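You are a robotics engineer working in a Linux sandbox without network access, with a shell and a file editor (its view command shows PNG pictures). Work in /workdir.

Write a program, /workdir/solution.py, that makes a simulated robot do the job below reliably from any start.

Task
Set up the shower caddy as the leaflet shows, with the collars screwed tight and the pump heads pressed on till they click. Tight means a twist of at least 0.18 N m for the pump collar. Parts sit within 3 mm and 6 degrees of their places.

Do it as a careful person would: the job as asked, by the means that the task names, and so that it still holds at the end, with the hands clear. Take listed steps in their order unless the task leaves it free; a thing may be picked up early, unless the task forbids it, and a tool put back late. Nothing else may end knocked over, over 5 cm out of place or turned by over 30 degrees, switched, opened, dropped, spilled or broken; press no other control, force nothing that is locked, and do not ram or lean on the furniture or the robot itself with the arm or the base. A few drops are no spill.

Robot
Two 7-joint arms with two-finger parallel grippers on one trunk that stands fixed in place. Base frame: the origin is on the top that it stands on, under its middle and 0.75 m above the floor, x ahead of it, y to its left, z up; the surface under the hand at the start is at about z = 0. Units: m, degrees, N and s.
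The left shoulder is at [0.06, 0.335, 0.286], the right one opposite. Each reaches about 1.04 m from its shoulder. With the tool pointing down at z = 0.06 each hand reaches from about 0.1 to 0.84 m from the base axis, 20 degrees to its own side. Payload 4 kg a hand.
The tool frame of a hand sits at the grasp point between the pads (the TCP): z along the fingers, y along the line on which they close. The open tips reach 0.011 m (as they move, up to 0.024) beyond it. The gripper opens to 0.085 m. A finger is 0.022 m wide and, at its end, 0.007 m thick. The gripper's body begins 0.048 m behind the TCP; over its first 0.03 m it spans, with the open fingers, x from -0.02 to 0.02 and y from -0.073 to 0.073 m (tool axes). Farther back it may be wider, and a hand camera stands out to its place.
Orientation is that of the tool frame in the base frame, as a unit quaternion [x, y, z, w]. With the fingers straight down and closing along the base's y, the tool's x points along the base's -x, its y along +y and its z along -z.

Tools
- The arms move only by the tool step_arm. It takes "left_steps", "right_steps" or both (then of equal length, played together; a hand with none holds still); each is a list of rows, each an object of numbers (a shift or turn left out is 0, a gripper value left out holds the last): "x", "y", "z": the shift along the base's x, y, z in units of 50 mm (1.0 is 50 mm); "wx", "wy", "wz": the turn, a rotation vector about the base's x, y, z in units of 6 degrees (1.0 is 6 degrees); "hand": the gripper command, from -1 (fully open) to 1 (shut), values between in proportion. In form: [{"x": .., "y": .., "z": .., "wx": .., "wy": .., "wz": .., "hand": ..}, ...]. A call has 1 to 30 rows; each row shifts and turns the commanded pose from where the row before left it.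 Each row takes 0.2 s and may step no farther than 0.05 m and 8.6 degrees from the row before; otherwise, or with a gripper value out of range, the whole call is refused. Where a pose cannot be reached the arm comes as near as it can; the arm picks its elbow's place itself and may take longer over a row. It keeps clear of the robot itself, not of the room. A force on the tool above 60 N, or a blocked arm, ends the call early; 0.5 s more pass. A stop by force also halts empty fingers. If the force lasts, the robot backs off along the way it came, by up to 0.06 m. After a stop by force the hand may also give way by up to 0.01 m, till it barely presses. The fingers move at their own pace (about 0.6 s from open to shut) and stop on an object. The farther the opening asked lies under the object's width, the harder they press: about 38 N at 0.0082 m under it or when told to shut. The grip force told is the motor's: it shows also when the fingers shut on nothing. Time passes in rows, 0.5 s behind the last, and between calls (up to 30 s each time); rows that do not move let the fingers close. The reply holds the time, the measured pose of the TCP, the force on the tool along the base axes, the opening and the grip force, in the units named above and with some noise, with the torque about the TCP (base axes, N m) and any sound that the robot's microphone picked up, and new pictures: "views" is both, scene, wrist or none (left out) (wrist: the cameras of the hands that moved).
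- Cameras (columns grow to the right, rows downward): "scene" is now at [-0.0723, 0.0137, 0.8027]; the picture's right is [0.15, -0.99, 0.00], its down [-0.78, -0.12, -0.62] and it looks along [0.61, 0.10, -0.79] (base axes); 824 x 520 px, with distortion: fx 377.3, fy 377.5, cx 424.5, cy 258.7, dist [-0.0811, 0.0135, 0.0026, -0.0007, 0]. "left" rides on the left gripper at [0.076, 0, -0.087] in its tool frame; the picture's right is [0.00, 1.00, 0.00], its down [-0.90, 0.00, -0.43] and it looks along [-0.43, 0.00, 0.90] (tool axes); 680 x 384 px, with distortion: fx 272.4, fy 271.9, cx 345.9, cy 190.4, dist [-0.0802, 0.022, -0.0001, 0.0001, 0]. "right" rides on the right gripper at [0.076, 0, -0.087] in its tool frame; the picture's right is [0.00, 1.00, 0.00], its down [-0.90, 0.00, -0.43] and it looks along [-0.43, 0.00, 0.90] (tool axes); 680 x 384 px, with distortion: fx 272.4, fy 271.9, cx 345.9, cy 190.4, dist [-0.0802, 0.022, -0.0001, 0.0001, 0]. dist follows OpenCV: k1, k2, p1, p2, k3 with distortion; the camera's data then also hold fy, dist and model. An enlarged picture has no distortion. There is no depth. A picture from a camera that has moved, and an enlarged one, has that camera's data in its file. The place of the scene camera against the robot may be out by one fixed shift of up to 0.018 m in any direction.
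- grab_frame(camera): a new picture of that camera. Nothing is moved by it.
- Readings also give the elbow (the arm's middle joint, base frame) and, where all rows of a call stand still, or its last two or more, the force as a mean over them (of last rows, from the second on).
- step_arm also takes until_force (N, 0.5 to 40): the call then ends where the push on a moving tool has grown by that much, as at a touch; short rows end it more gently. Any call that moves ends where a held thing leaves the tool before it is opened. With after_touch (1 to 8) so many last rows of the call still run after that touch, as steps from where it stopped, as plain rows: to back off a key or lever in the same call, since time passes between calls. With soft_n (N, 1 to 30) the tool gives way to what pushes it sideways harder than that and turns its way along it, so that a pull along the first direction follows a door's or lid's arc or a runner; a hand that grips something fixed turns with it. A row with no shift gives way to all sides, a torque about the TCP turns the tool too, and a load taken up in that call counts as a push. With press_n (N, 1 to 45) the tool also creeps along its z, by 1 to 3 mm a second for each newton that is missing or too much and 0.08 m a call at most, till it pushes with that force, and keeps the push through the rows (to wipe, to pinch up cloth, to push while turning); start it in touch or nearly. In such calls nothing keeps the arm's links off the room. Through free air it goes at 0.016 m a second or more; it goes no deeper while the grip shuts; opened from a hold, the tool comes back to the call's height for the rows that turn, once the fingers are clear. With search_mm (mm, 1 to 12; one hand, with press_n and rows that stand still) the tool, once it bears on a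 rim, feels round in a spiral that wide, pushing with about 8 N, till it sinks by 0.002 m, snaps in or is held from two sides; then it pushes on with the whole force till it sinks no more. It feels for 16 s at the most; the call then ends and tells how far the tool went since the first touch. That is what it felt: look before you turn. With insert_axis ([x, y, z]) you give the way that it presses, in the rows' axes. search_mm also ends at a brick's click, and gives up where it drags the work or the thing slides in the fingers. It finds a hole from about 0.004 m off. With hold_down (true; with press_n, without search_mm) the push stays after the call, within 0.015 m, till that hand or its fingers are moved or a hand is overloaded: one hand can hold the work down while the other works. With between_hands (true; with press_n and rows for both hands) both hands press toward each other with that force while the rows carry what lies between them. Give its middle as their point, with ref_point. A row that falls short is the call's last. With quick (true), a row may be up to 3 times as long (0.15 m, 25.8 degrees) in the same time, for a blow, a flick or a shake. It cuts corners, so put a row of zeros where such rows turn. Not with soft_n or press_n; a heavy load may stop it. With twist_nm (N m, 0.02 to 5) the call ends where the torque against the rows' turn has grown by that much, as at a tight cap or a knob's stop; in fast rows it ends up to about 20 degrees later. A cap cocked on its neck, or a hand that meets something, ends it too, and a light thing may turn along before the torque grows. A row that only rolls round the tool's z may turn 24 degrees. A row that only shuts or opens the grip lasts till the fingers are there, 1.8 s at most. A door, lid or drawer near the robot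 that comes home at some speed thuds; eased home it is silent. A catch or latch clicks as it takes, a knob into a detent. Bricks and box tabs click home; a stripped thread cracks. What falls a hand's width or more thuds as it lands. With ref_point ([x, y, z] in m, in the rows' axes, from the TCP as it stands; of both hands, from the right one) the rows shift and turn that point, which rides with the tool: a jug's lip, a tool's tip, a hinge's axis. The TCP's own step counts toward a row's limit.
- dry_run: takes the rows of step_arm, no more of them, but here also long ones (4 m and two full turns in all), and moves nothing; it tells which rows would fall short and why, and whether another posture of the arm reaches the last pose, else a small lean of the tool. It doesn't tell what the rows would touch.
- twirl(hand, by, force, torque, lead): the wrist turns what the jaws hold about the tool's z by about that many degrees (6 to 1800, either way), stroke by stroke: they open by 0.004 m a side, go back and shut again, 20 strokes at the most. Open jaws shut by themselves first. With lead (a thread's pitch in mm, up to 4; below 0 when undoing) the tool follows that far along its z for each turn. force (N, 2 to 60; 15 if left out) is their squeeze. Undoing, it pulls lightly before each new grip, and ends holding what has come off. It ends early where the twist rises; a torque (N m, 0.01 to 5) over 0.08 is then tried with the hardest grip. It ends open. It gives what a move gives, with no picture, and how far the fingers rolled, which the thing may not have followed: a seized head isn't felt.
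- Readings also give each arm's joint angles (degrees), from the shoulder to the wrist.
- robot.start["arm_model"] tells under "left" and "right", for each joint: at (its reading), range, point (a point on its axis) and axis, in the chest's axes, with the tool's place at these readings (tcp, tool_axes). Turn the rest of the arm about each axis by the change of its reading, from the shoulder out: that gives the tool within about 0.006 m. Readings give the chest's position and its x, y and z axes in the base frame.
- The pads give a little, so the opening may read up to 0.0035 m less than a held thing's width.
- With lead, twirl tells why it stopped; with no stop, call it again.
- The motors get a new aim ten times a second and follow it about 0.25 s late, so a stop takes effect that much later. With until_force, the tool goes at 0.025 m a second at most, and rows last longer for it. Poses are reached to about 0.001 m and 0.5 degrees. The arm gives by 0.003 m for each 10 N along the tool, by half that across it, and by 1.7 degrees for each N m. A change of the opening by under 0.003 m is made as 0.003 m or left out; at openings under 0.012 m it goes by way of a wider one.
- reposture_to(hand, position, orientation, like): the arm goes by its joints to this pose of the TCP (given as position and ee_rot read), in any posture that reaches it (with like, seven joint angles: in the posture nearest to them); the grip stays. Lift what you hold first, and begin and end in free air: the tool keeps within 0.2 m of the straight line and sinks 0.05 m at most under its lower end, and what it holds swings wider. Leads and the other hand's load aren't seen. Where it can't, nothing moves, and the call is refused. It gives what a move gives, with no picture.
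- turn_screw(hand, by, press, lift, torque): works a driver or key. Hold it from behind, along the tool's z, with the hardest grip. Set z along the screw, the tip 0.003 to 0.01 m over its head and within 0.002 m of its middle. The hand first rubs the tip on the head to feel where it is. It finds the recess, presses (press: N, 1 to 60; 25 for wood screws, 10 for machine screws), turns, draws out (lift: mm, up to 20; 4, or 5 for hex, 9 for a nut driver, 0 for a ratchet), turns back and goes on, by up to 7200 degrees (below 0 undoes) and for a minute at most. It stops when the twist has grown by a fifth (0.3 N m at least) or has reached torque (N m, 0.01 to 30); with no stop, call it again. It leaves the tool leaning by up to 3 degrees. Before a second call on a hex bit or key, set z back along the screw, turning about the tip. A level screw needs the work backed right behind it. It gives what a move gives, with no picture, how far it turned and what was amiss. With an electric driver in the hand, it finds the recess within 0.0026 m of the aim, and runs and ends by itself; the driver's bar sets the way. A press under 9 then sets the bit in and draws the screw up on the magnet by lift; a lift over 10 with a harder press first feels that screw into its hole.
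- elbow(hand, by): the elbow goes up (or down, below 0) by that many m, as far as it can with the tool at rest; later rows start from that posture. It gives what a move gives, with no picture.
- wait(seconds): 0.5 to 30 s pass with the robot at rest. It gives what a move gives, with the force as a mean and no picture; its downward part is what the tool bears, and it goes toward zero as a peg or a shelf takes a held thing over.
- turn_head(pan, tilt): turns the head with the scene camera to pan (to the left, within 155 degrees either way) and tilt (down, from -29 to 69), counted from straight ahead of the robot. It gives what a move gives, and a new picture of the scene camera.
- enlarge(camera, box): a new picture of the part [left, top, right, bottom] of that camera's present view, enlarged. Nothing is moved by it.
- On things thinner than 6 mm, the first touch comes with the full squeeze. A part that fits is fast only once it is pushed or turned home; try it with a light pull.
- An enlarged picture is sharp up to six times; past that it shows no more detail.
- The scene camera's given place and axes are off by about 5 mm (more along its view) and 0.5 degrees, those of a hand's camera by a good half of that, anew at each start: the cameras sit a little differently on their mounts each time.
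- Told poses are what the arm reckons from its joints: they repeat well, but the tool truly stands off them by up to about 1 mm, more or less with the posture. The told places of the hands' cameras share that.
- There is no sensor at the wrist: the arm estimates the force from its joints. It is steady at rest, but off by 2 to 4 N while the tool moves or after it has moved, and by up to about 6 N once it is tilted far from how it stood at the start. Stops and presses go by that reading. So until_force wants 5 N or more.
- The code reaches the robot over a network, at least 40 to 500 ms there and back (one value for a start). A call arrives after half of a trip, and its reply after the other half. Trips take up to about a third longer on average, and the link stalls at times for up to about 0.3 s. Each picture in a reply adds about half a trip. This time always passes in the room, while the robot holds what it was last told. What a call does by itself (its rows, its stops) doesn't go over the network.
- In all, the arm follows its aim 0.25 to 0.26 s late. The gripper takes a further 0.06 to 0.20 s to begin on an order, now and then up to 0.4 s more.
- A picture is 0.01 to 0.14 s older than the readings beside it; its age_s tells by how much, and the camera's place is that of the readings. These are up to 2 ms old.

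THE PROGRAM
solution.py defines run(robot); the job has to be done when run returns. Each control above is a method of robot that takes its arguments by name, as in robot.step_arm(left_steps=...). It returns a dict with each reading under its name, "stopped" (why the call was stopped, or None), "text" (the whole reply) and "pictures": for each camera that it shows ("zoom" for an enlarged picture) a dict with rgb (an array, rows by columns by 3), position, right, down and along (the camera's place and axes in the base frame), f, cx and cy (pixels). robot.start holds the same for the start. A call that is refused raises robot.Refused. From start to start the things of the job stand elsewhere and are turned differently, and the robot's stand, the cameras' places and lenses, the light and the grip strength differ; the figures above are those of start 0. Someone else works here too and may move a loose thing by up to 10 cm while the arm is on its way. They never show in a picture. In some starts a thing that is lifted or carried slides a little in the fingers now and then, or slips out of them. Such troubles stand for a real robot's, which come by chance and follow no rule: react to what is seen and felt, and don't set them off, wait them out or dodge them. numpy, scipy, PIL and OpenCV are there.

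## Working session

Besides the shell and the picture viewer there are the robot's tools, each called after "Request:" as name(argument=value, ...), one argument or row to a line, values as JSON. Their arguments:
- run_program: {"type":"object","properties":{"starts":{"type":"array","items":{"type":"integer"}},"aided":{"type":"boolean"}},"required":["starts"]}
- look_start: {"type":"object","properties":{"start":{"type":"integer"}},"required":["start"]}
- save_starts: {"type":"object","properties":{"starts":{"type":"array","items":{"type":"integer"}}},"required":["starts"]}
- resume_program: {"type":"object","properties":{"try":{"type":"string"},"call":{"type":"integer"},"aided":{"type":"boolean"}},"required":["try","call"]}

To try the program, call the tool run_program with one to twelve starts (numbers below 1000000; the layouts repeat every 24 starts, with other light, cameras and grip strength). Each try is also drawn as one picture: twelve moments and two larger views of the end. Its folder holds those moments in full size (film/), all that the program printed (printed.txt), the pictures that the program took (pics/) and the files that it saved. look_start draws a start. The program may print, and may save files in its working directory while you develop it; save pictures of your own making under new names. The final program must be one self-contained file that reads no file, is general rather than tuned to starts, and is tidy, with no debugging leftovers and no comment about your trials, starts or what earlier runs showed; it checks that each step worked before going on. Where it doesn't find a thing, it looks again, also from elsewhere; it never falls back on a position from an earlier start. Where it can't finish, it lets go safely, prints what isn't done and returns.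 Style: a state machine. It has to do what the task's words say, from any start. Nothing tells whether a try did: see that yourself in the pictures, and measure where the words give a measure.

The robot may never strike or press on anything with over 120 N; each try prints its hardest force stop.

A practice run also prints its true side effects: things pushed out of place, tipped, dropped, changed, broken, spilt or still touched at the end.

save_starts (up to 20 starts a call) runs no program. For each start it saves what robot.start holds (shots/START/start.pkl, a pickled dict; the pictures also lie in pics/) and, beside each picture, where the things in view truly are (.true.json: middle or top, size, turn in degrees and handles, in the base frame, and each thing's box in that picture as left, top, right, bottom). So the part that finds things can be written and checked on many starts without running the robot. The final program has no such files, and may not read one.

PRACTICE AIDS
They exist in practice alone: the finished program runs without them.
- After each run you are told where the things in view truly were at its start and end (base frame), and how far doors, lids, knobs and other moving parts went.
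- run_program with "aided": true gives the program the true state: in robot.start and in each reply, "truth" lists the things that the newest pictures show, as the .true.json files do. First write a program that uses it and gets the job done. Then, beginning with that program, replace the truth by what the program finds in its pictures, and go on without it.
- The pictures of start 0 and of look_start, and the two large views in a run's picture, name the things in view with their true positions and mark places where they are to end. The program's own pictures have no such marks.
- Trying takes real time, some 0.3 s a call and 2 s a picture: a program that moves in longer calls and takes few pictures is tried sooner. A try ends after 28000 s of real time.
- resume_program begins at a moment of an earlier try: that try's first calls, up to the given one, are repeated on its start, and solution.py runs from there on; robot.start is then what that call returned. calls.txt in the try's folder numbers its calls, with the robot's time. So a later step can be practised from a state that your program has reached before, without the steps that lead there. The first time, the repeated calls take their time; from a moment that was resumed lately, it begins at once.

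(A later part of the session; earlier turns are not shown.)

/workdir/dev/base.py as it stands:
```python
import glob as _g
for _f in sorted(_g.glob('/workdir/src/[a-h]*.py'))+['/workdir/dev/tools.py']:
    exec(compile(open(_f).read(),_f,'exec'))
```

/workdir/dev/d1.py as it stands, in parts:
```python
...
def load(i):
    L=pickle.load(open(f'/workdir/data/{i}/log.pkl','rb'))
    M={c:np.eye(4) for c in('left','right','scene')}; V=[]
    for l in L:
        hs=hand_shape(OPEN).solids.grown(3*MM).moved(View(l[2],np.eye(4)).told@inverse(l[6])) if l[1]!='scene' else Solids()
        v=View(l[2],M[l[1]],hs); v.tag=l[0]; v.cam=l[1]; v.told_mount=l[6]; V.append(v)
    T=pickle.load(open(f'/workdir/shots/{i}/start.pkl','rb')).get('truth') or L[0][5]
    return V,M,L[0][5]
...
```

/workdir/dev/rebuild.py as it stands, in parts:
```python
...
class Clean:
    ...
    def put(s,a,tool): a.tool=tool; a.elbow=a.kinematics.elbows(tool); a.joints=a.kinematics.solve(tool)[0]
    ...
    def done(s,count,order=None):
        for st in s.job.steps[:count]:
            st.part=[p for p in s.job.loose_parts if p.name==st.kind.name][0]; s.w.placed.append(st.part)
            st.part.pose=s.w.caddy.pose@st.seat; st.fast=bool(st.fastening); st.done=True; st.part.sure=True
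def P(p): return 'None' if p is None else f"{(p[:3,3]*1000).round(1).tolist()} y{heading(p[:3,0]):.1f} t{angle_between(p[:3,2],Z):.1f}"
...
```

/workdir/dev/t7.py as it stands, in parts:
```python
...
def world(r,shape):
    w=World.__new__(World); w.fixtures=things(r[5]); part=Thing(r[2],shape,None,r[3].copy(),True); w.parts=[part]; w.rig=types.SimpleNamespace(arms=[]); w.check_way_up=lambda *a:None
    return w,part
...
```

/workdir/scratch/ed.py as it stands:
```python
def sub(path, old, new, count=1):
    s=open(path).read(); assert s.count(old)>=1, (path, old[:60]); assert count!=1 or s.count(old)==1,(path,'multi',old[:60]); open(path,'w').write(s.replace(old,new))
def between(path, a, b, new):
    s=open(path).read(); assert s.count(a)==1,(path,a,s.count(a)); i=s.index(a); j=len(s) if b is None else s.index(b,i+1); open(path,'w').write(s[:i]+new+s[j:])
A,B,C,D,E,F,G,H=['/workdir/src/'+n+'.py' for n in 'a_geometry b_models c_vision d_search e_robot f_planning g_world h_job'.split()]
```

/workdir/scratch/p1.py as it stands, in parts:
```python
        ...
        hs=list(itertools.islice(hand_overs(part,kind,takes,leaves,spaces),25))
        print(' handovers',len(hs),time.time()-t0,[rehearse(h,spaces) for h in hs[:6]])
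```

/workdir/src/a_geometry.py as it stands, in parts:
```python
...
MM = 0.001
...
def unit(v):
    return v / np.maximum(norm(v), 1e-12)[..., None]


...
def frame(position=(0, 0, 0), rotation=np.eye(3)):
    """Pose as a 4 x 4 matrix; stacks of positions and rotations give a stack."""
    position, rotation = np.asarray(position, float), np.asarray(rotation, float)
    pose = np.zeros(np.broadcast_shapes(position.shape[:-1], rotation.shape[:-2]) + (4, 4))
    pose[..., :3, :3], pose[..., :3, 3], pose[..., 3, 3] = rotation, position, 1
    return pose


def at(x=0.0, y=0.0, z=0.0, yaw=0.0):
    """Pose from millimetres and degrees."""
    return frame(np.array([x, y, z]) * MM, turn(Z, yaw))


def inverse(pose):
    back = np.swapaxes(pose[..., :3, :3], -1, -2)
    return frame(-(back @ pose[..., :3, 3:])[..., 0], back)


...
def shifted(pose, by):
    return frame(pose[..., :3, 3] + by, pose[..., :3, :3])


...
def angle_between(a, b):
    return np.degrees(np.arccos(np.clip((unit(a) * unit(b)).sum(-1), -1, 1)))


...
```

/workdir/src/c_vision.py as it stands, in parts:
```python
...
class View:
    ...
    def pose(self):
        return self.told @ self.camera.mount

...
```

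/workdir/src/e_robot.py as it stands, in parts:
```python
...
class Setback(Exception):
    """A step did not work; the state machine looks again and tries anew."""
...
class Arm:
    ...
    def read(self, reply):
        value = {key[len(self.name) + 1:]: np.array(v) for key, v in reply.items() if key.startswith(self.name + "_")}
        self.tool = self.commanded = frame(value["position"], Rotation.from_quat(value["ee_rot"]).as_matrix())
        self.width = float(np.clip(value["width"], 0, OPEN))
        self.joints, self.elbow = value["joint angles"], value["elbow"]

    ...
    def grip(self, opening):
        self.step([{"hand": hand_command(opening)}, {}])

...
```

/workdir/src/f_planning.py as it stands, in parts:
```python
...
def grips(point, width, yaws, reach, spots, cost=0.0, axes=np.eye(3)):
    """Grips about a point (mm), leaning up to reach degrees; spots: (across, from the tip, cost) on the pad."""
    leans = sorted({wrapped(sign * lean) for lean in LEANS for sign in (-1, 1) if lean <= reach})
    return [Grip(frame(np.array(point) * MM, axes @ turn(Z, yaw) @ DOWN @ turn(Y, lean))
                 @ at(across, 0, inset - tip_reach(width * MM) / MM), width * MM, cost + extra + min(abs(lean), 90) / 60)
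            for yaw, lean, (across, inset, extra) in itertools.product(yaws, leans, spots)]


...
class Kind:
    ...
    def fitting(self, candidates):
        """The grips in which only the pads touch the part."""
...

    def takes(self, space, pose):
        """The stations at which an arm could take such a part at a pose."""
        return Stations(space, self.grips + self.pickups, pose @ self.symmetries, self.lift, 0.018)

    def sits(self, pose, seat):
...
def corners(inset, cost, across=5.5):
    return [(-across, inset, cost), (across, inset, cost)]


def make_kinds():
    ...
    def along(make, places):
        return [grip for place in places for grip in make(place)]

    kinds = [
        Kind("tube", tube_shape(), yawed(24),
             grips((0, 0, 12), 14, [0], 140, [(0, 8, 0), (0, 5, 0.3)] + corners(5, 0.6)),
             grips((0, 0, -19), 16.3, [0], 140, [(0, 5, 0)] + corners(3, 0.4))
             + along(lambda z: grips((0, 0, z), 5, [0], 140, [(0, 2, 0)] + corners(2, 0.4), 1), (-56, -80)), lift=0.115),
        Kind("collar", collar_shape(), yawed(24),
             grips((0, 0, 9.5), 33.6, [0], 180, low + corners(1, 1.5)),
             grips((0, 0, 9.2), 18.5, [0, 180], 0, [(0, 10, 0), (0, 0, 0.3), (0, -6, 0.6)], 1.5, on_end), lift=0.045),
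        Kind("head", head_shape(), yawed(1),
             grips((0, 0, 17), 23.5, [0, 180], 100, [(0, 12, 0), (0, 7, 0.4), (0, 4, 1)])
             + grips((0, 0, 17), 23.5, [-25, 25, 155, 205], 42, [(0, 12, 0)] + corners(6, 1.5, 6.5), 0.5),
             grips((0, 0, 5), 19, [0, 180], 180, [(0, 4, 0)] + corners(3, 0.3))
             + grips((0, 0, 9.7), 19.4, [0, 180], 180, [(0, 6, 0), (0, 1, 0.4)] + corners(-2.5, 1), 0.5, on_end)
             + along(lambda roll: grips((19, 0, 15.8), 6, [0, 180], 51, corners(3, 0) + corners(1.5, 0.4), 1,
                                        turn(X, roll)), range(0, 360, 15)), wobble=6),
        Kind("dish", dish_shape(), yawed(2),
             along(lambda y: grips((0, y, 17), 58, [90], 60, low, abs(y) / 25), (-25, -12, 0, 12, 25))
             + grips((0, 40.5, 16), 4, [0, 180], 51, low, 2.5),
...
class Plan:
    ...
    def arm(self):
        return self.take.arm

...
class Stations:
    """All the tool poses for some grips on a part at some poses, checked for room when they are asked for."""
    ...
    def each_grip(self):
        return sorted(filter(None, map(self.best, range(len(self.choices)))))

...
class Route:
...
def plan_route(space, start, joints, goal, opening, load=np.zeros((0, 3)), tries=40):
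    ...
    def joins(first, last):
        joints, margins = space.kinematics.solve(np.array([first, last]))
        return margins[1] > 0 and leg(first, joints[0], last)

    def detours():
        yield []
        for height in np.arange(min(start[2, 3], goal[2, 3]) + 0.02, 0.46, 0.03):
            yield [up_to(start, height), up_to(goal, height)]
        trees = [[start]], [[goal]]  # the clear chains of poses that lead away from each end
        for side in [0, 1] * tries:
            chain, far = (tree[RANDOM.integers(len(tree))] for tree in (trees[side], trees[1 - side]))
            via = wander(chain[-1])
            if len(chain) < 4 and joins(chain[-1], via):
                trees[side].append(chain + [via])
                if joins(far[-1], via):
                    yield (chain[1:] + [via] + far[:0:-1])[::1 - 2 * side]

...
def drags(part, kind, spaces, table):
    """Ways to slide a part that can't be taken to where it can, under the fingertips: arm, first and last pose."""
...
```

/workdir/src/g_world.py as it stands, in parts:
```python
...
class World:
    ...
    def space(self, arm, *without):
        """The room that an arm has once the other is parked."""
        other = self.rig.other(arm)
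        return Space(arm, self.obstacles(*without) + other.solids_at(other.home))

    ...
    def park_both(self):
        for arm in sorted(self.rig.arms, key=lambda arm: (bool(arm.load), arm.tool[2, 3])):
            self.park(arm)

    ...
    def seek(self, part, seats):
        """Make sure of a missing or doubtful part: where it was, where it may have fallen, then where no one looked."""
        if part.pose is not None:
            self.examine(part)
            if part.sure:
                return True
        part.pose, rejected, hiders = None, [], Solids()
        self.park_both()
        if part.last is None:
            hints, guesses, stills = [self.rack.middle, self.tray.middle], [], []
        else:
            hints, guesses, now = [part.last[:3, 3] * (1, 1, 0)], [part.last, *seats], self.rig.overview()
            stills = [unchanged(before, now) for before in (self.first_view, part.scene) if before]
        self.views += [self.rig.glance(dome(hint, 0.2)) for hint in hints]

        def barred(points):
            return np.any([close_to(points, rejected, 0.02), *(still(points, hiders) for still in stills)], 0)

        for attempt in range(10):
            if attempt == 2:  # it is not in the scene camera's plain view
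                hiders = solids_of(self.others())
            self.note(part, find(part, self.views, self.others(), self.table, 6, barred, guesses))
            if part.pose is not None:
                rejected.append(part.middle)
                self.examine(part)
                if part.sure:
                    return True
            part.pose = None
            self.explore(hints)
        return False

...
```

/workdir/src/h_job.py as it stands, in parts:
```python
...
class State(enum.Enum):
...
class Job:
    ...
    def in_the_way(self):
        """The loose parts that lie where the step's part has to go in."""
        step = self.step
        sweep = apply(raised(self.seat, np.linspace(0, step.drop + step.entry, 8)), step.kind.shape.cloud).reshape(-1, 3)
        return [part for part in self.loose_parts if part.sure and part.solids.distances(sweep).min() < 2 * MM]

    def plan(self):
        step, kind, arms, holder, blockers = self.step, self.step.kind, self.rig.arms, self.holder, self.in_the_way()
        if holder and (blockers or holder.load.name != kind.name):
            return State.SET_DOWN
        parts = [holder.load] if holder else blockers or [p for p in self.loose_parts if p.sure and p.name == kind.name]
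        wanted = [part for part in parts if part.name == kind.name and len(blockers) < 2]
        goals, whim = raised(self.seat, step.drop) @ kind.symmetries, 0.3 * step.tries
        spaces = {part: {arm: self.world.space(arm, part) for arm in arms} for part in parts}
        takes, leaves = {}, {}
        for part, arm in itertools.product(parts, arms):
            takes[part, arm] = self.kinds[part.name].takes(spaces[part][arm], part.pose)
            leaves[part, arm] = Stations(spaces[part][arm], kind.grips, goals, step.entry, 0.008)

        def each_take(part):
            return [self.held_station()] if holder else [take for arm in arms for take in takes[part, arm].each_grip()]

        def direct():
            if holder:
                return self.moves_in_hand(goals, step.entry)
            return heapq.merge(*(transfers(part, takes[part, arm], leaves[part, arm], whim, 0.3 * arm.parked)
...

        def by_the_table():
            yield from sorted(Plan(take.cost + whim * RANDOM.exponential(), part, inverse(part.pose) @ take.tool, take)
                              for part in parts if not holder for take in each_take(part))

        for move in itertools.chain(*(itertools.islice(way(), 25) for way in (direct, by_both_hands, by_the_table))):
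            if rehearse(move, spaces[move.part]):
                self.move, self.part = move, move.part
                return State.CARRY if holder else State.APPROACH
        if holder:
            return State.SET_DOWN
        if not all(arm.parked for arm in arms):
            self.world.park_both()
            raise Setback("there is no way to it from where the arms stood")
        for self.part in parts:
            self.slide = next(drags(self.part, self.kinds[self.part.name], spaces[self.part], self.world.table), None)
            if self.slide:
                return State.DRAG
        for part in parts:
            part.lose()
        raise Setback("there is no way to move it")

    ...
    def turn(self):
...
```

```bash
cd /workdir; cat src/e_robot.py; sed -n 1,375p src/g_world.py | grep -n "def track_caddy" -A28
```

```text
# ---------------------------------------------------------- driving the robot

DOWN = np.diag([1.0, -1.0, -1.0])  # fingers down, hand camera on the side away from the robot


class Setback(Exception):
    """A step did not work; the state machine looks again and tries anew."""


class Mishap(Setback):
    """Something fell, was bumped or was moved, so things may no longer be where they were."""


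def rod(start, end, radius):
    along = unit(end - start)
    across = unit(np.cross(along, (0.3, 0.5, 0.1)))
    pose = frame((start + end) / 2, np.c_[across, np.cross(along, across), along])
    return Solids(pose, (radius, radius, norm(end - start) / 2 + 0.7 * radius), [True])


def hand_command(opening):
    return float(np.clip(1 - 2 * opening / OPEN, -1, 1))


class Arm:
    """One arm with its gripper and hand camera, and its latest readings."""

    def __init__(self, name, robot):
        self.name, self.robot = name, robot
        self.load = None  # the thing in the fingers
        self.hold = None  # its pose in the tool frame
        self.held_width = 0.0  # the opening when it was taken
        self.heard = ""  # the sounds during its calls
        self.read(robot.start)
        self.kinematics = Kinematics(name, robot.start, self.tool)
        self.home = frame((0.40, 0.46 * self.kinematics.side, 0.41), DOWN)
        self.camera = Camera()
        self.lens = View(robot.start["pictures"][name], self.camera)
        self.told_mount = inverse(self.tool) @ self.lens.told

    def read(self, reply):
        value = {key[len(self.name) + 1:]: np.array(v) for key, v in reply.items() if key.startswith(self.name + "_")}
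        self.tool = self.commanded = frame(value["position"], Rotation.from_quat(value["ee_rot"]).as_matrix())
        self.width = float(np.clip(value["width"], 0, OPEN))
        self.joints, self.elbow = value["joint angles"], value["elbow"]

    @property
    def opening(self):
        return round(self.width, 3)

    @property
    def parked(self):
        return self.error(self.home) < 0.02

    @property
    def has_load(self):
        return self.width > max(self.held_width - 0.008, 0.5 * self.held_width)

    @property
    def pad(self):
        """The middle of the pads' ends, in the tool frame."""
        return at(z=tip_reach(self.opening) / MM - 8)

    def slid(self, slides):
        """The load's poses in the tool frame after some slides between the pads (mm, degrees)."""
        return nudged(self.pad, np.array(slides) * np.repeat([MM, np.radians(1)], 3)) @ inverse(self.pad) @ self.hold

    @property
    def load_points(self):
        """The load's points in the tool frame; if its pose is in doubt, all that it may reach by turning."""
        if not self.load:
            return np.zeros((0, 3))
        if self.load.sure:
            return apply(self.hold, self.load.shape.cloud)
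        holds = self.slid([(0, 0, 0, 0, tilt, 0) for tilt in range(-180, 180, 15)])
        return apply(holds, thinned(self.load.shape.cloud, 120)).reshape(-1, 3)

    def check_load(self):
        if not self.has_load:
            raise Mishap("it has slipped out of the fingers")

    @property
    def mount(self):
        return self.told_mount @ self.camera.mount

    def solids_at(self, tool, elbow=None):
        elbow = self.kinematics.elbows(tool) if elbow is None else elbow
        return (hand_shape(self.opening).solids.moved(tool) + rod(self.kinematics.shoulder, elbow, 0.06)
                + rod(elbow, self.kinematics.wrist(tool), 0.055))

    @property
    def solids(self):
        return self.solids_at(self.tool, self.elbow)

    def call(self, control, **arguments):
        reply = getattr(self.robot, control)(**arguments)
        self.read(reply)
        self.heard += " ".join(line for line in reply["text"].splitlines() if line.startswith("heard"))
        if self.load:
            self.load.pose = self.tool @ self.hold
        return reply

    def step(self, rows, **options):
        """Play rows, in as many calls as it takes, till one is stopped."""
        for first in range(0, len(rows), 30):
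            reply = self.call("step_arm", **{self.name + "_steps": rows[first:first + 30]}, **options)
            if reply["stopped"]:
                break
        return reply

    def go(self, poses, opening=None, settle=0, **options):
        """Go through some poses; gives why it was stopped. A reading shows the commanded pose only roughly."""
        goal, rows = [self.commanded, *poses][-1], as_rows(self.commanded, poses) + [{} for _ in range(settle)]
        if opening is not None:
            rows[0]["hand"] = hand_command(opening)
        stopped = self.step(rows, **options)["stopped"]
        if not stopped and self.error(goal) < 3 * MM:
            self.commanded = nudged(goal, difference(self.tool, goal) / 3)
        return stopped

    def follow(self, poses, opening=None):
        """Move through free air; anything that stops the move is a mishap."""
        stopped = self.go(poses, opening, settle=1)
        if stopped:
            raise Mishap(f"the {self.name} arm was stopped: {stopped}")

    def straight(self, goal, stride=0.03, **options):
        self.follow(paced(self.tool, goal, stride=stride), **options)

    def error(self, goal):
        """How far the tool is off a pose, counting a degree as two millimetres."""
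        twist = difference(goal, self.tool)
        return norm(twist[:3]) + 2 * MM * np.degrees(norm(twist[3:]))

    def feel(self, goal, axis, force=6):
        """Line up with a pose along an axis and go there slowly. True if something was met on the way."""
        length = max((goal - self.tool)[:3, 3] @ axis, MM)
        left = np.r_[np.arange(0, min(length, 0.03), 0.003), np.arange(0.03, length, 0.005)][::-1]
        poses = shifted(goal, -left[:, None] * axis)
        return bool(self.go([*paced(self.tool, poses[0], stride=0.01), *poses[1:]], until_force=force))

    def push_down(self, force, seconds, slant=0.13, **options):
        """Push with the aim slanted toward the shoulder, since the arm gives way outward as well as upward."""
        axis = unit(slant * unit((self.kinematics.shoulder - self.tool[:3, 3]) * (1, 1, 0)) - Z)
        self.step([{} for _ in range(round(seconds / 0.2))], press_n=force, insert_axis=axis.tolist(), **options)

    def ease(self, slant=0.18):
        """Take back a push; till then the arm aims deeper than it stands."""
        self.push_down(2, 1.8, slant)

    def grip(self, opening):
        self.step([{"hand": hand_command(opening)}, {}])

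    def raise_elbow(self, slack):
        sunk = self.kinematics.elbows(self.tool)[2] - self.elbow[2]
        if sunk > slack:
            self.call("elbow", hand=self.name, by=float(sunk))

    def reposture(self, goal):
        """Go by the joints, into the posture that the plans count on."""
        self.call("reposture_to", hand=self.name, position=goal[:3, 3].tolist(),
                  orientation=Rotation.from_matrix(goal[:3, :3]).as_quat().tolist(),
                  like=self.kinematics.solve(goal)[0].tolist())


class Rig:
    """Both arms and the head."""

    def __init__(self, robot):
        self.robot = robot
        self.arms = [Arm(name, robot) for name in ("left", "right")]
        self.scene, self.lens = Camera(slop=0.8 * MM, play=12 * MM), None
        self.feet = sum((rod(arm.kinematics.shoulder * (1, 1, 0), arm.kinematics.shoulder, 0.065) for arm in self.arms),
                        rod(np.zeros(3), 0.25 * Z, 0.065))
        self.body = self.feet + rod(np.zeros(3), 0.75 * Z, 0.065)

    def other(self, arm):
        return self.arms[arm is self.arms[0]]

    @property
    def solids(self):
        return (self.arms[0].solids + self.arms[1].solids + self.feet).grown(MM)

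    def overview(self):
        self.lens = View(self.robot.turn_head(pan=0, tilt=56)["pictures"]["scene"], self.scene, self.solids)
        return self.lens

    def enlarged(self, name, lens, points):
        picture = self.robot.enlarge(camera=name, box=lens.box_round(points))["pictures"]["zoom"]
        return View(picture, lens.camera, self.solids)

    def glance(self, points):
        """The scene camera's picture of some points."""
        return self.enlarged("scene", self.lens, points)

    def shoot(self, arm, points):
        """A hand camera's picture of some points."""
        arm.lens.told = arm.tool @ arm.told_mount
        return self.enlarged(arm.name, arm.lens, points)

    def stereo(self, arm, points):
        return [self.shoot(arm, points), self.glance(points)]


def dome(middle, radius):
    """Points on the upper half of a sphere."""
    directions = np.array(list(itertools.product((-1, 0, 1), (-1, 0, 1), (0, 1))), float)
    return middle + radius * unit(directions)
199:    def track_caddy(self, views):
200-        """Follow the caddy's small shifts. It counts as having slid farther only where that fits clearly better."""
201-        caddy = self.caddy
202-        near = self.sight(caddy, views, (1.5, 1.5, 0.5, 0.1, 0.1, 0.5))
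203-        far = self.sight(caddy, views, (5, 5, 0.5, 0.1, 0.1, 2), [near.pose @ at(x) for x in (-18, -12, -6, 6, 12, 18)])
204-        finding = far if far.support > near.support + 0.08 else near
205-        if finding.support < 0.3 and finding.seen > 0.03:
206-            self.relocate_caddy()
207-            raise Setback("the caddy is not where it was")
208-        self.move_caddy(levelled(finding.pose, 0))
209-
210-    def relocate_caddy(self):
211-        """Find the caddy anew, with all that it holds."""
212-        self.views, riders = [], [self.caddy, *self.placed]
213-        self.unknown = Solids(frame(self.caddy.middle), (0.27, 0.27, 0.16), [True])
214-        try:
215-            for slants in ((3, 12, 22), (22, 33), (22, 33)):
216-                self.look(self.caddy.middle, 0.27, 0.45, slants, ignore=riders)
217-        finally:
218-            self.unknown = Solids()
219-        finding = find(self.caddy, self.views, self.others(*riders), self.table, 4)
220-        if finding is None or finding.support < 0.2:
221-            raise Setback("the caddy is not to be seen")
222-        self.move_caddy(levelled(finding.pose, 0))
223-
224-    def note(self, part, finding):
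225-        plausible = finding is not None and finding.plausible
226-        part.pose = finding.pose if plausible else None
227-        part.sure = plausible and (finding.support * min(finding.seen / 0.85, 1)
```

```bash
cd /workdir; cat runs/045_start131/printed.txt | head -30; sed -n 225,275p runs/045_start131/calls.txt | cut -c1-200; cat > dev/t11.py <<'E'
import sys; sys.argv=['x']+sys.argv[1:]
exec(open('/workdir/dev/rebuild.py').read())
c=Clean(sys.argv[1]); w=c.w; job=c.job
for t in w.fixtures+[p for p in w.parts if p.name in('head','collar','brush')]: print(t.name,P(t.pose),t.sure, (inverse(w.rack.pose)@t.pose)[:3,3].round(3) if t.pose is not None else '')
print((inverse(w.rack.pose)@frame((0.42,0.29,0.01)))[:3,3])
E
python3 dev/t11.py 045_start131
```

```text
collar: it is not where it was
collar: there is no way to it from where the arms stood
collar: it had to be slid along
collar: there is no way to it from where the arms stood
collar: there is no way to move it
collar: there is no way to it from where the arms stood
collar: there is no way to move it
collar: there is no way to it from where the arms stood
collar: there is no way to move it
collar: there is no way to it from where the arms stood
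collar: there is no way to move it
collar: there is no way to it from where the arms stood
collar: there is no way to move it
collar: there is no way to it from where the arms stood
not done: collar, head, head, head, teal plate, purple plate, orange plate, dish, grid, soap, brush
225 561.9 s step_arm
226 563.8 s step_arm
227 567.0 s step_arm
228 568.1 s step_arm
229 568.2 s enlarge
230 568.3 s enlarge
231 570.6 s step_arm
232 574.4 s step_arm
233 575.6 s step_arm
234 576.9 s step_arm
235 577.0 s enlarge
236 577.1 s enlarge
237 579.0 s step_arm
238 582.6 s step_arm
239 633.1 s twirl
240 634.1 s step_arm
241 635.1 s step_arm
242 675.8 s twirl
243 676.8 s step_arm
244 678.8 s step_arm
245 678.8 s enlarge
246 678.9 s enlarge
247 712.7 s step_arm
248 738.0 s step_arm
249 738.9 s step_arm
250 742.3 s step_arm
251 745.3 s step_arm
252 747.3 s elbow
253 748.3 s turn_head
254 748.5 s enlarge
255 748.6 s enlarge
256 751.4 s step_arm
257 754.8 s step_arm
258 756.3 s step_arm
259 758.0 s step_arm
260 763.0 s step_arm
261 763.0 s enlarge
262 763.1 s enlarge
263 763.3 s enlarge
264 768.4 s step_arm
265 768.5 s enlarge
266 771.1 s step_arm
267 771.2 s enlarge
268 771.3 s enlarge
269 775.6 s step_arm
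270 776.7 s turn_head
271 776.9 s enlarge
272 781.1 s step_arm
273 781.2 s enlarge
274 784.5 s step_arm
275 784.5 s enlarge
caddy [512.4, -26.3, 0.0] y136.9 t0.0 False [ 0.107 -0.297  0.   ]
rack [405.2, 270.3, -0.0] y0.0 t0.0 False [0. 0. 0.]
tray [481.2, -370.0, 0.0] y0.0 t0.0 False [ 0.076 -0.64   0.   ]
leaflet [291.7, -53.9, 0.0] y-6.5 t0.0 False [-0.114 -0.324 -0.   ]
tub [156.9, -550.0, -0.0] y0.0 t0.0 False [-0.248 -0.82  -0.   ]
collar [322.3, 363.0, 0.0] y134.8 t0.0 True [-0.083  0.093 -0.   ]
collar [465.4, 244.1, 10.0] y-158.2 t0.0 True [ 0.06  -0.026  0.01 ]
collar [461.4, 183.2, 10.0] y-22.5 t0.0 True [ 0.056 -0.087  0.01 ]
head [530.2, 345.4, 21.9] y0.0 t0.0 True [0.125 0.075 0.022]
head [530.2, 270.4, 21.9] y0.0 t0.0 True [ 0.125 -0.     0.022]
head [530.2, 195.4, 21.9] y0.0 t0.0 True [ 0.125 -0.075  0.022]
brush [486.2, 350.1, 10.0] y-68.1 t0.0 True [0.081 0.08  0.01 ]
[0.015 0.02  0.01 ]
```

```bash
cd /workdir; sed -n 275,330p runs/045_start131/calls.txt | awk '{printf "%s:%s:%s  ",$1,$2,$4}'; echo; cat dev/shots.py | head -30; python3 dev/shots.py 045_start131 253 310 5 360
```

```text
275:784.5:enlarge  276:784.6:enlarge  277:813.9:step_arm  278:813.9:enlarge  279:814.1:enlarge  280:814.2:enlarge  281:845.3:turn_head  282:845.5:enlarge  283:850.1:step_arm  284:850.2:enlarge  285:853.5:step_arm  286:853.6:enlarge  287:853.7:enlarge  288:881.8:step_arm  289:911.8:enlarge  290:912.0:enlarge  291:912.1:enlarge  292:915.6:turn_head  293:915.8:enlarge  294:920.3:step_arm  295:920.4:enlarge  296:923.6:step_arm  297:923.7:enlarge  298:923.8:enlarge  299:957.2:step_arm  300:983.6:turn_head  301:983.8:enlarge  302:991.5:step_arm  303:991.5:enlarge  304:994.8:step_arm  305:997.0:elbow  306:997.1:enlarge  307:997.2:enlarge  308:1029.2:step_arm  309:1030.6:step_arm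  310:1036.6:step_arm  311:1038.1:step_arm  312:1038.2:enlarge  313:1038.3:enlarge  314:1038.4:enlarge  315:1069.5:turn_head  316:1069.7:enlarge  317:1074.2:step_arm  318:1074.2:enlarge  319:1077.5:step_arm  320:1077.6:enlarge  321:1077.7:enlarge  322:1107.4:step_arm  323:1137.6:enlarge  324:1137.8:enlarge  325:1137.9:enlarge  326:1141.1:turn_head  327:1141.3:enlarge  328:1145.0:step_arm  329:1145.1:enlarge  330:1148.3:step_arm  
# python3 dev/shots.py RUN_start first last [cols scale] : the pictures of a clean run between two call numbers
import sys, glob, os, cv2, json
sys.path.insert(0,'scratch'); from sheet import sheet
def index(run):
    calls=[l.split() for l in open(f'runs/{run}/calls.txt')]
    shots=[(int(c[0]),c[1]) for c in calls if c[3] in('enlarge','turn_head','grab_frame')]
    pics=sorted([p for p in glob.glob(f'runs/{run}/pics/*.png') if not os.path.basename(p).startswith('000')],key=lambda p:int(os.path.basename(p).split('_')[0]))
    return [(n,t,p) for (n,t),p in zip(shots,pics)]
if __name__=='__main__':
    run,a,b=sys.argv[1],int(sys.argv[2]),int(sys.argv[3]); cols=int(sys.argv[4]) if len(sys.argv)>4 else 5; W=int(sys.argv[5]) if len(sys.argv)>5 else 300
    sel=[s for s in index(run) if a<=s[0]<=b]
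    ims=[]
    for n,t,p in sel:
        i=cv2.imread(p); s=W/max(i.shape[1],i.shape[0]*1.15); ims.append(cv2.resize(i,None,fx=s,fy=s,interpolation=cv2.INTER_AREA))
    sheet(ims,cols,'scratch/o.png',1,[f'{n} {t}s' for n,t,p in sel])
```

View /workdir/scratch/o.png

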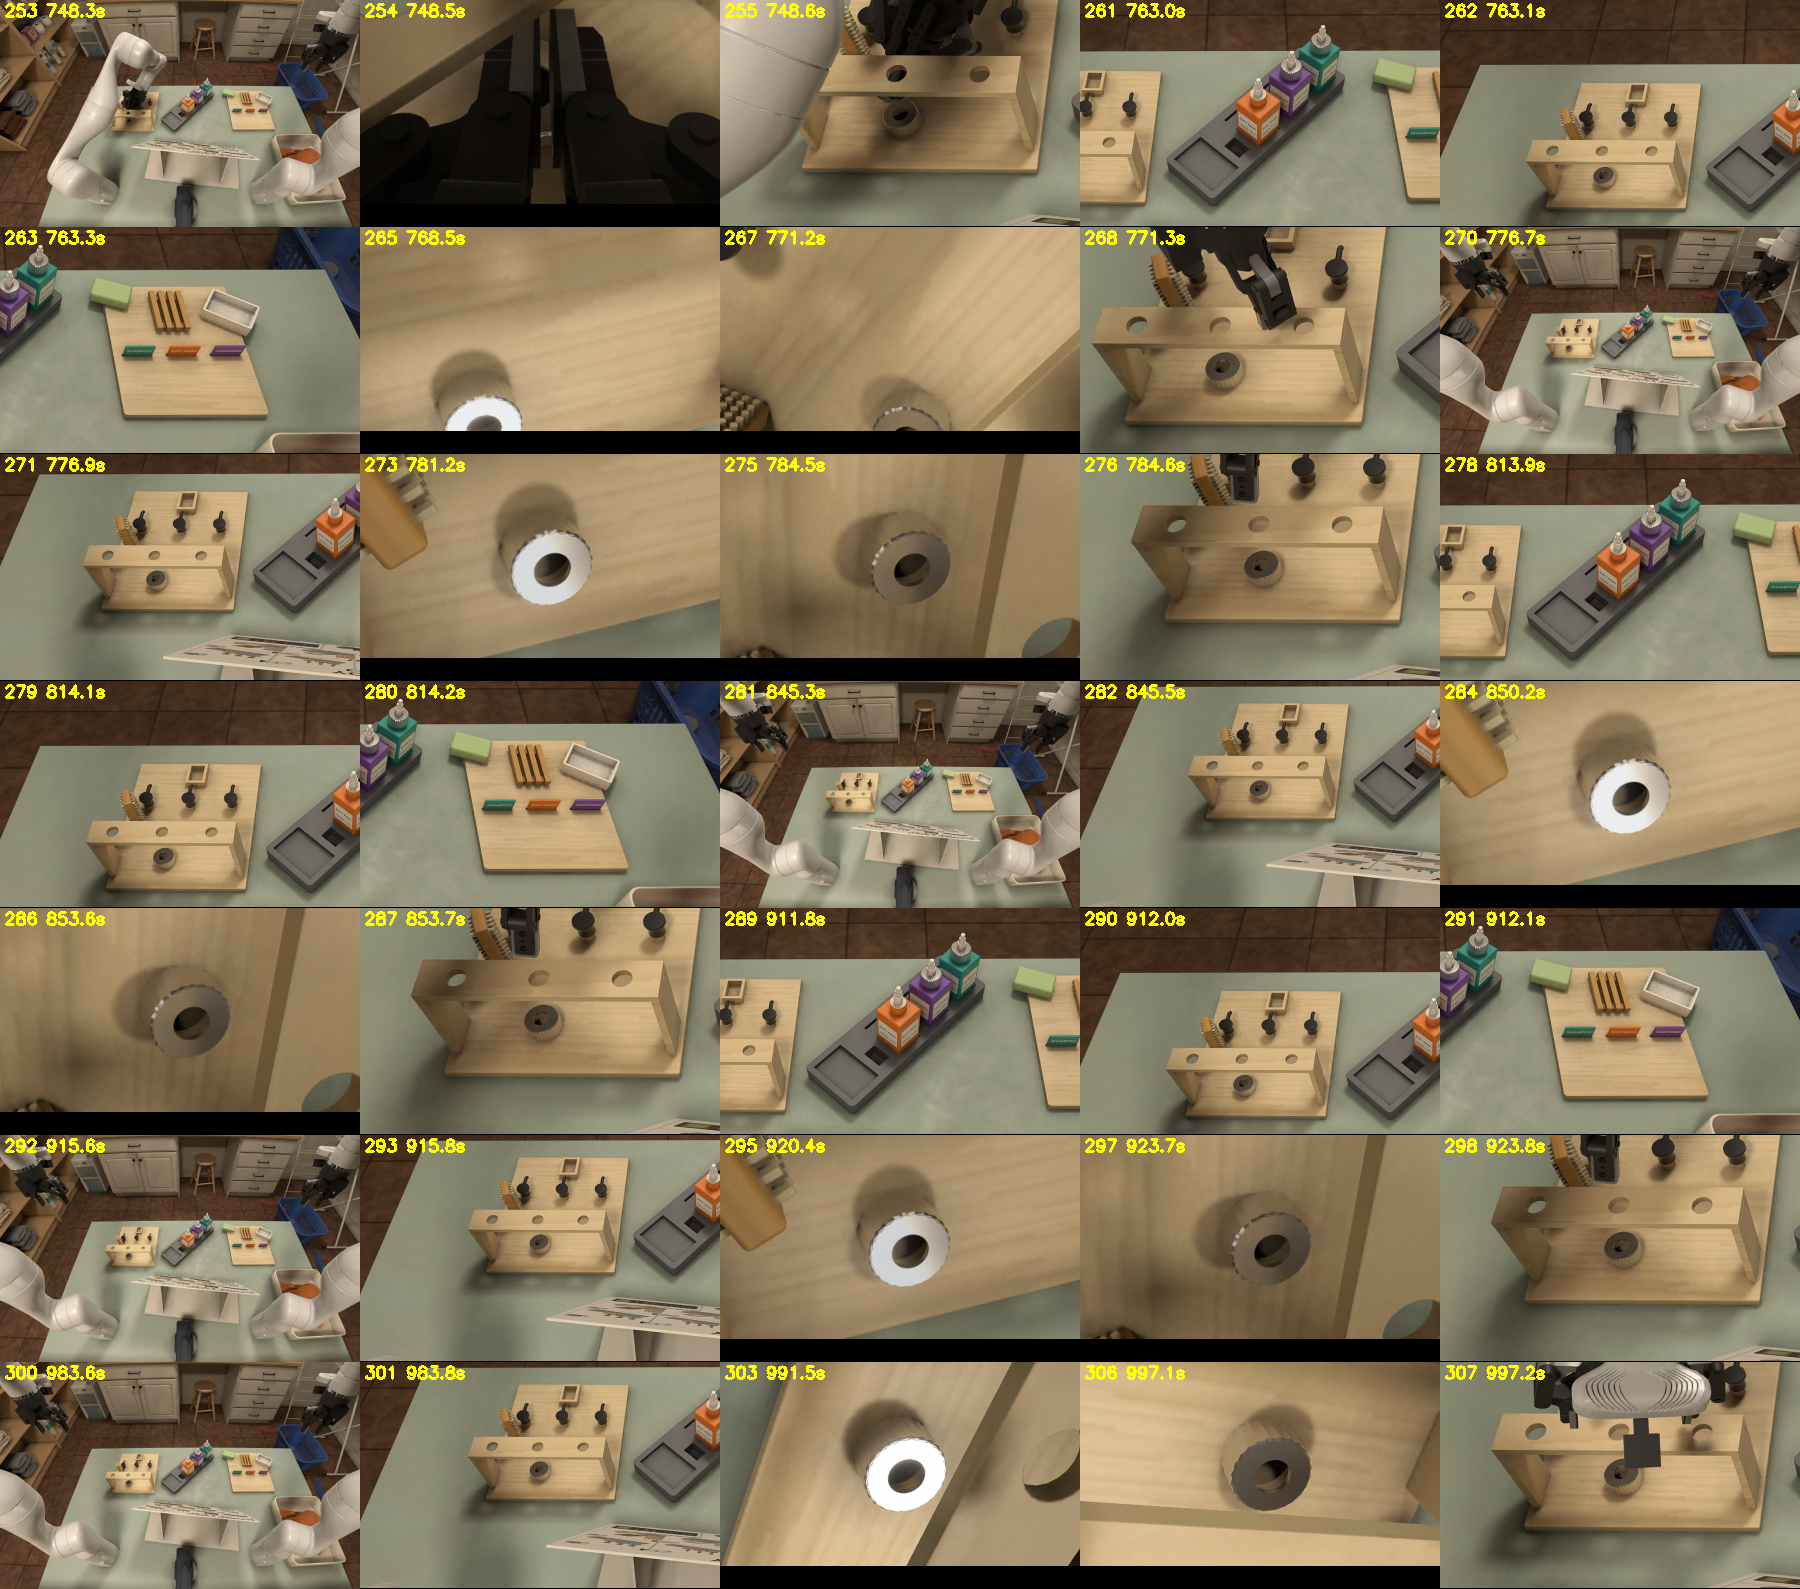

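```bash
cd /workdir; cat > dev/t11.py <<'E'
import sys; sys.argv=['x']+sys.argv[1:]
exec(open('/workdir/dev/rebuild.py').read())
c=Clean(sys.argv[1]); w=c.w; job=c.job; c.done(8)
part=[p for p in job.loose_parts if p.name=='collar'][0]; kind=job.kinds['collar']
spaces={a:w.space(a,part) for a in job.rig.arms}
for x,y in [(15,20),(0,20),(-15,20),(30,20),(0,-30),(15,-60),(0,70)]:
    part.pose=w.rack.pose@at(x,y,10); out=[]; t=time.time()
    for rise in (0.045,0.008):
        for a in job.rig.arms:
            s=Stations(spaces[a],kind.grips+kind.pickups,part.pose@kind.symmetries,rise,0.018).each_grip()
            out.append((len(s),sorted({int(round(angle_between(q.tool[:3,2],-Z))) for q in s})))
    print(x,y,out,f'{time.time()-t:.0f}s',flush=True)
E
timeout 300 python3 dev/t11.py 045_start131; grep -n "def hand_shape" -A45 src/b_models.py
```

```text
15 20 [(0, []), (0, []), (0, []), (0, [])] 7s
0 20 [(0, []), (0, []), (0, []), (6, [33])] 7s
-15 20 [(0, []), (0, []), (0, []), (20, [21, 25, 33])] 7s
30 20 [(0, []), (0, []), (8, [33, 51]), (3, [51])] 7s
0 -30 [(0, []), (0, []), (3, [33]), (6, [33])] 7s
15 -60 [(1, [33]), (0, []), (17, [25, 33, 42, 51]), (0, [])] 9s
0 70 [(0, []), (0, []), (0, []), (0, [])] 7s
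130:def hand_shape(opening):
131-    """Gripper, camera and wrist in the tool frame; the first two solids are the pads."""
132-    half, tip = opening / MM / 2, tip_reach(opening) / MM
133-    shape = Shape()
134-
135-    def block(x, y, z):
136-        low, high = np.sort([x, y, z]).T
137-        shape.box(high - low, (low + high) / 2, drawn=False)
138-
139-    def link(start, end, width):
140-        way = np.r_[0, np.subtract(end, start)]
141-        shape.box((width, 14, norm(way) + 12), np.r_[0, start] + way / 2,
142-                  axes=np.c_[X, np.cross(unit(way), X), unit(way)], drawn=False)
143-
144-    for s in (-1, 1):
145-        block((-11, 11), (s * half, s * (half + 6.7)), (tip - PAD_LENGTH, tip))
146-    for s in (-1, 1):
147-        block((-8, 8), (s * (half + 6.7), s * (half + 13)), (tip - 46, tip - 6.5))
148-        block((-14, 14), (s * (half + 1), s * (half + 26)), (tip - 55, tip - 42))
149-    for s in (-1, 1):
150-        link((s * (half + 25.5), tip - 51), (s * (54 + 0.22 * half), -68 - 0.013 * half ** 2), 28)
151-        link((s * (half + 7), tip - 46), (s * 12.7, -86), 39)
152-    block((-20, 20), (-25, 25), (-78, -48))
153-    block((-30, 30), (-45, 45), (-100, -76))
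154-    block((-52, -36), (-20, 20), (-118, -85))
155-    shape.cylinder(77, -150, -86, drawn=False)
156-    block((62, 97), (-22, 22), (-116, -84))
157-    block((36, 66), (-10, 10), (-126, -100))
158-    block((30, 82), (-46, 46), (-185, -132))
159-    return shape.cylinder(86, -260, -150, drawn=False)
160-
161-
162-def surface_points(solids, steps):
163-    """Points all over the solids' surfaces, with the index of the solid that each lies on."""
164-    points, owners = [], []
165-    for i, (pose, half, is_round, step) in enumerate(zip(solids.poses, solids.halves, solids.rounds, steps)):
166-        ticks = [np.linspace(-1, 1, int(np.ceil(2 * h / step)) + 1) for h in half]
167-        grid = np.stack(np.meshgrid(*ticks), -1).reshape(-1, 3)
168-        grid = grid[np.abs(grid).max(1) > 0.999]
169-        if is_round:
170-            grid[:, :2] = unit(grid[:, :2]) * np.abs(grid[:, :2]).max(1, keepdims=True)
171-        points.append(apply(pose, grid * half))
172-        owners.append(np.full(len(grid), i))
173-    return np.vstack(points), np.concatenate(owners)
174-
175-
```

```bash
cd /workdir; cat > dev/t11.py <<'E'
import sys; sys.argv=['x']+sys.argv[1:]
exec(open('/workdir/dev/rebuild.py').read())
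c=Clean(sys.argv[1]); w=c.w; job=c.job; c.done(8)
part=[p for p in job.loose_parts if p.name=='collar'][0]; kind=job.kinds['collar']
spaces={a:w.space(a,part) for a in job.rig.arms}
LEANS=(29,37,46,55,65)
fine=kind.fitting(grips((0,0,9.5),33.6,[0,7.5],180,[(0,2.5,0.9)]+corners(1,1.5)))
LEANS=(21,25,29,33,37,42,46,51,55,60,65)
high=kind.fitting(grips((0,0,14),33.6,[0],180,[(0,2.5,0.9)]+corners(1.5,1.5,8)))
print(len(kind.grips),len(fine),len(high))
for x,y in eval(sys.argv[2]):
    part.pose=w.rack.pose@at(x,y,10); out=[]; t=time.time()
    for ch in (kind.grips+kind.pickups,fine,high):
        s=sum((Stations(spaces[a],ch,part.pose@kind.symmetries,0.002,0.018).each_grip() for a in job.rig.arms),[])
        out.append((len(s),sorted({(q.arm.name[0],int(round(angle_between(q.tool[:3,2],-Z)))) for q in s})))
    print(x,y,out,f'{time.time()-t:.0f}s',flush=True)
E
(timeout 300 python3 dev/t11.py 045_start131 "[(15,20),(8,20),(22,20),(15,45)]" > scratch/a.txt &  timeout 300 python3 dev/t11.py 045_start131 "[(0,70),(20,70),(-15,70),(0,-75)]"; wait; cat scratch/a.txt)
```

```text
280 60 66
0 70 [(0, []), (0, []), (0, [])] 5s
20 70 [(0, []), (0, []), (0, [])] 5s
-15 70 [(2, [('r', 33)]), (8, [('r', 29), ('r', 37)]), (10, [('r', 21), ('r', 25), ('r', 29), ('r', 33), ('r', 37)])] 6s
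0 -75 [(0, []), (0, []), (0, [])] 9s
280 60 66
15 20 [(1, [('l', 25)]), (11, [('l', 37), ('l', 46), ('l', 55), ('r', 55)]), (7, [('l', 21), ('l', 55), ('l', 60), ('r', 37), ('r', 55), ('r', 60)])] 13s
8 20 [(2, [('r', 33)]), (11, [('l', 37), ('l', 55), ('r', 37), ('r', 55)]), (8, [('l', 21), ('l', 25), ('r', 33), ('r', 37)])] 11s
22 20 [(9, [('l', 21), ('l', 33), ('l', 51), ('r', 51)]), (10, [('l', 37), ('l', 46), ('l', 55), ('r', 55)]), (17, [('l', 29), ('l', 33), ('l', 37), ('l', 42), ('l', 46), ('l', 51), ('l', 55), ('l', 60), ('r', 42), ('r', 46), ('r', 51), ('r', 55), ('r', 60)])] 6s
15 45 [(4, [('l', 60), ('r', 60)]), (4, [('l', 55), ('r', 55)]), (6, [('l', 55), ('l', 60), ('r', 55), ('r', 60)])] 8s
```

```bash
cd /workdir; python3 - <<'E'
import sys; sys.path.insert(0,'scratch')
from ed import *
sub(F,'''    def takes(self, space, pose):
        """The stations at which an arm could take such a part at a pose."""
        return Stations(space, self.grips + self.pickups, pose @ self.symmetries, self.lift, 0.018)
''','''    def takes(self, space, pose, cramped=False):
        """The stations at which an arm could take such a part at a pose; in a cramped place it is barely lifted."""
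        return Stations(space, self.grips + self.pickups, pose @ self.symmetries, 2 * MM if cramped else self.lift, 0.018)
''')
sub(F,'''(0, -6, 0.6)], 1.5, on_end), lift=0.045),''','''(0, -6, 0.6)], 1.5, on_end)
             + along(lambda lean: grips((0, 0, 13), 33.6, [0], 70, [(0, 2.5, 0)] + corners(1.5, 0.6, 7), 2.5,
                                        turn(Z, 2 * lean) @ turn(Y, lean)), (0, 4)), lift=0.045),''')
sub(F,'''        trees = [[start]], [[goal]]  # the clear chains of poses that lead away from each end
''','''        trees = [[[end]] + ways_out(end) for end in ends]  # the clear chains of poses that lead away from each end
''')
sub(F,'''    def detours():
''','''    def ways_out(end):
        """Clear moves back from under something: along the fingers, or flatter."""
        backs = -unit(end[:3, 2] * np.array([(1, 1, 1), (1, 1, 0.6), (1, 1, 0.3)]))
        return [[end, out] for length in (0.04, 0.09) for out in shifted(end, length * backs) if joins(end, out)]

    def detours():
''')
between(H,'''    def plan(self):
''','''        wanted = [part for part''','''    def find_move(self, parts, cramped=False):
        """Settle on one of some parts and a way to move it; False if there is none."""
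        step, kind, arms, holder, blockers = self.step, self.step.kind, self.rig.arms, self.holder, self.in_the_way()
''')
sub(H,'''.takes(spaces[part][arm], part.pose)
''','''.takes(spaces[part][arm], part.pose, cramped)
''')
between(H,'''                return State.CARRY if holder else State.APPROACH
''','''            if self.slide:
''','''                return True
        return False

    def plan(self):
        name, arms, holder, blockers = self.step.kind.name, self.rig.arms, self.holder, self.in_the_way()
        if holder:
            fit = not blockers and holder.load.name == name
            return State.CARRY if fit and self.find_move([holder.load]) else State.SET_DOWN
        parts = blockers or [part for part in self.loose_parts if part.sure and part.name == name]
        if self.find_move(parts):
            return State.APPROACH
        if not all(arm.parked for arm in arms):
            self.world.park_both()
            raise Setback("there is no way to it from where the arms stood")
        if self.find_move(parts, cramped=True):
            return State.APPROACH
        for self.part in parts:
            spaces = {arm: self.world.space(arm, self.part) for arm in arms}
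            self.slide = next(drags(self.part, self.kinds[self.part.name], spaces, self.world.table), None)
''')
E
cat > dev/t12.py <<'E'
import sys; sys.argv=['x']+sys.argv[1:]
exec(open('/workdir/dev/rebuild.py').read())
c=Clean(sys.argv[1]); w=c.w; job=c.job; c.done(8); job.step=job.steps[8]
for a in job.rig.arms: c.put(a,a.home)
part=[p for p in job.loose_parts if p.name=='collar'][0]
for x,y in eval(sys.argv[2]):
    part.pose=w.rack.pose@at(x,y,10); part.sure=True; t=time.time()
    try:
        s=job.plan(); m=job.move
        out='drag' if s is State.DRAG else ('pickup' if not m.leave else 'handover' if m.then else 'direct')+f' {m.arm.name} rise {m.take.rise} lean {angle_between(m.take.tool[:3,2],-Z):.0f} open {m.take.opening} cost {m.cost:.1f} gripcost {m.take.grip.cost:.1f}'
    except Setback as e: out='NONE'
    print(x,y,out,f'{time.time()-t:.0f}s',flush=True)
E
(timeout 200 python3 dev/t12.py 045_start131 "[(15,20),(8,20),(22,20),(15,45)]" > scratch/a.txt &  timeout 200 python3 dev/t12.py 045_start131 "[(-15,70),(0,20),(0,-30),(-15,20),(60,-20)]"; wait; cat scratch/a.txt); ls runs/034_start10*/log.txt; grep -h "caddy" runs/034_start104/log.txt | head -5 | cut -c1-200
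```

```text
-15 70 pickup right rise 0.002 lean 33 open 0.05 cost 3.7 gripcost 2.0 59s
0 20 direct right rise 0.002 lean 33 open 0.05 cost 5.8 gripcost 2.0 29s
0 -30 direct left rise 0.002 lean 33 open 0.05 cost 3.8 gripcost 2.0 27s
-15 20 direct right rise 0.002 lean 25 open 0.05 cost 3.2 gripcost 0.8 27s
60 -20 direct left rise 0.045 lean 13 open 0.05 cost 1.4 gripcost 0.6 2s
15 20 pickup left rise 0.045 lean 46 open 0.05 cost 4.5 gripcost 3.8 38s
8 20 handover left rise 0.002 lean 25 open 0.05 cost 11.0 gripcost 2.9 53s
22 20 pickup left rise 0.045 lean 37 open 0.043 cost 4.8 gripcost 3.7 22s
15 45 pickup right rise 0.002 lean 60 open 0.043 cost 4.5 gripcost 1.7 49s
runs/034_start100/log.txt
runs/034_start101/log.txt
runs/034_start102/log.txt
runs/034_start103/log.txt
runs/034_start104/log.txt
runs/034_start105/log.txt
[5 22s]   fixfind caddy [543.4, -37.4, 0.0] y89.3 t0.0 p0.74 0s
[27 57s]   fixfind caddy [527.6, -38.3, -0.0] y88.9 t0.0 p0.70 4s
[42 103s]   fixture caddy [528.1, -37.8, 0.0] y89.0 t0.0  TRUE[-0.1, -0.2, -1.3] t0 y89.0
[51 141s]   fixture caddy [528.5, -37.9, 0.0] y88.9 t0.0  TRUE[-0.5, -0.1, -1.3] t0 y89.0
[62 164s]   sight caddy #[61] d[0.1, -0.2, 0.1] r[0.0, -0.1, 0.0] p0.85 (0.85:1.3) c0.73 TRUE[-0.6, 0.1, -1.3] t0 y89.0
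```

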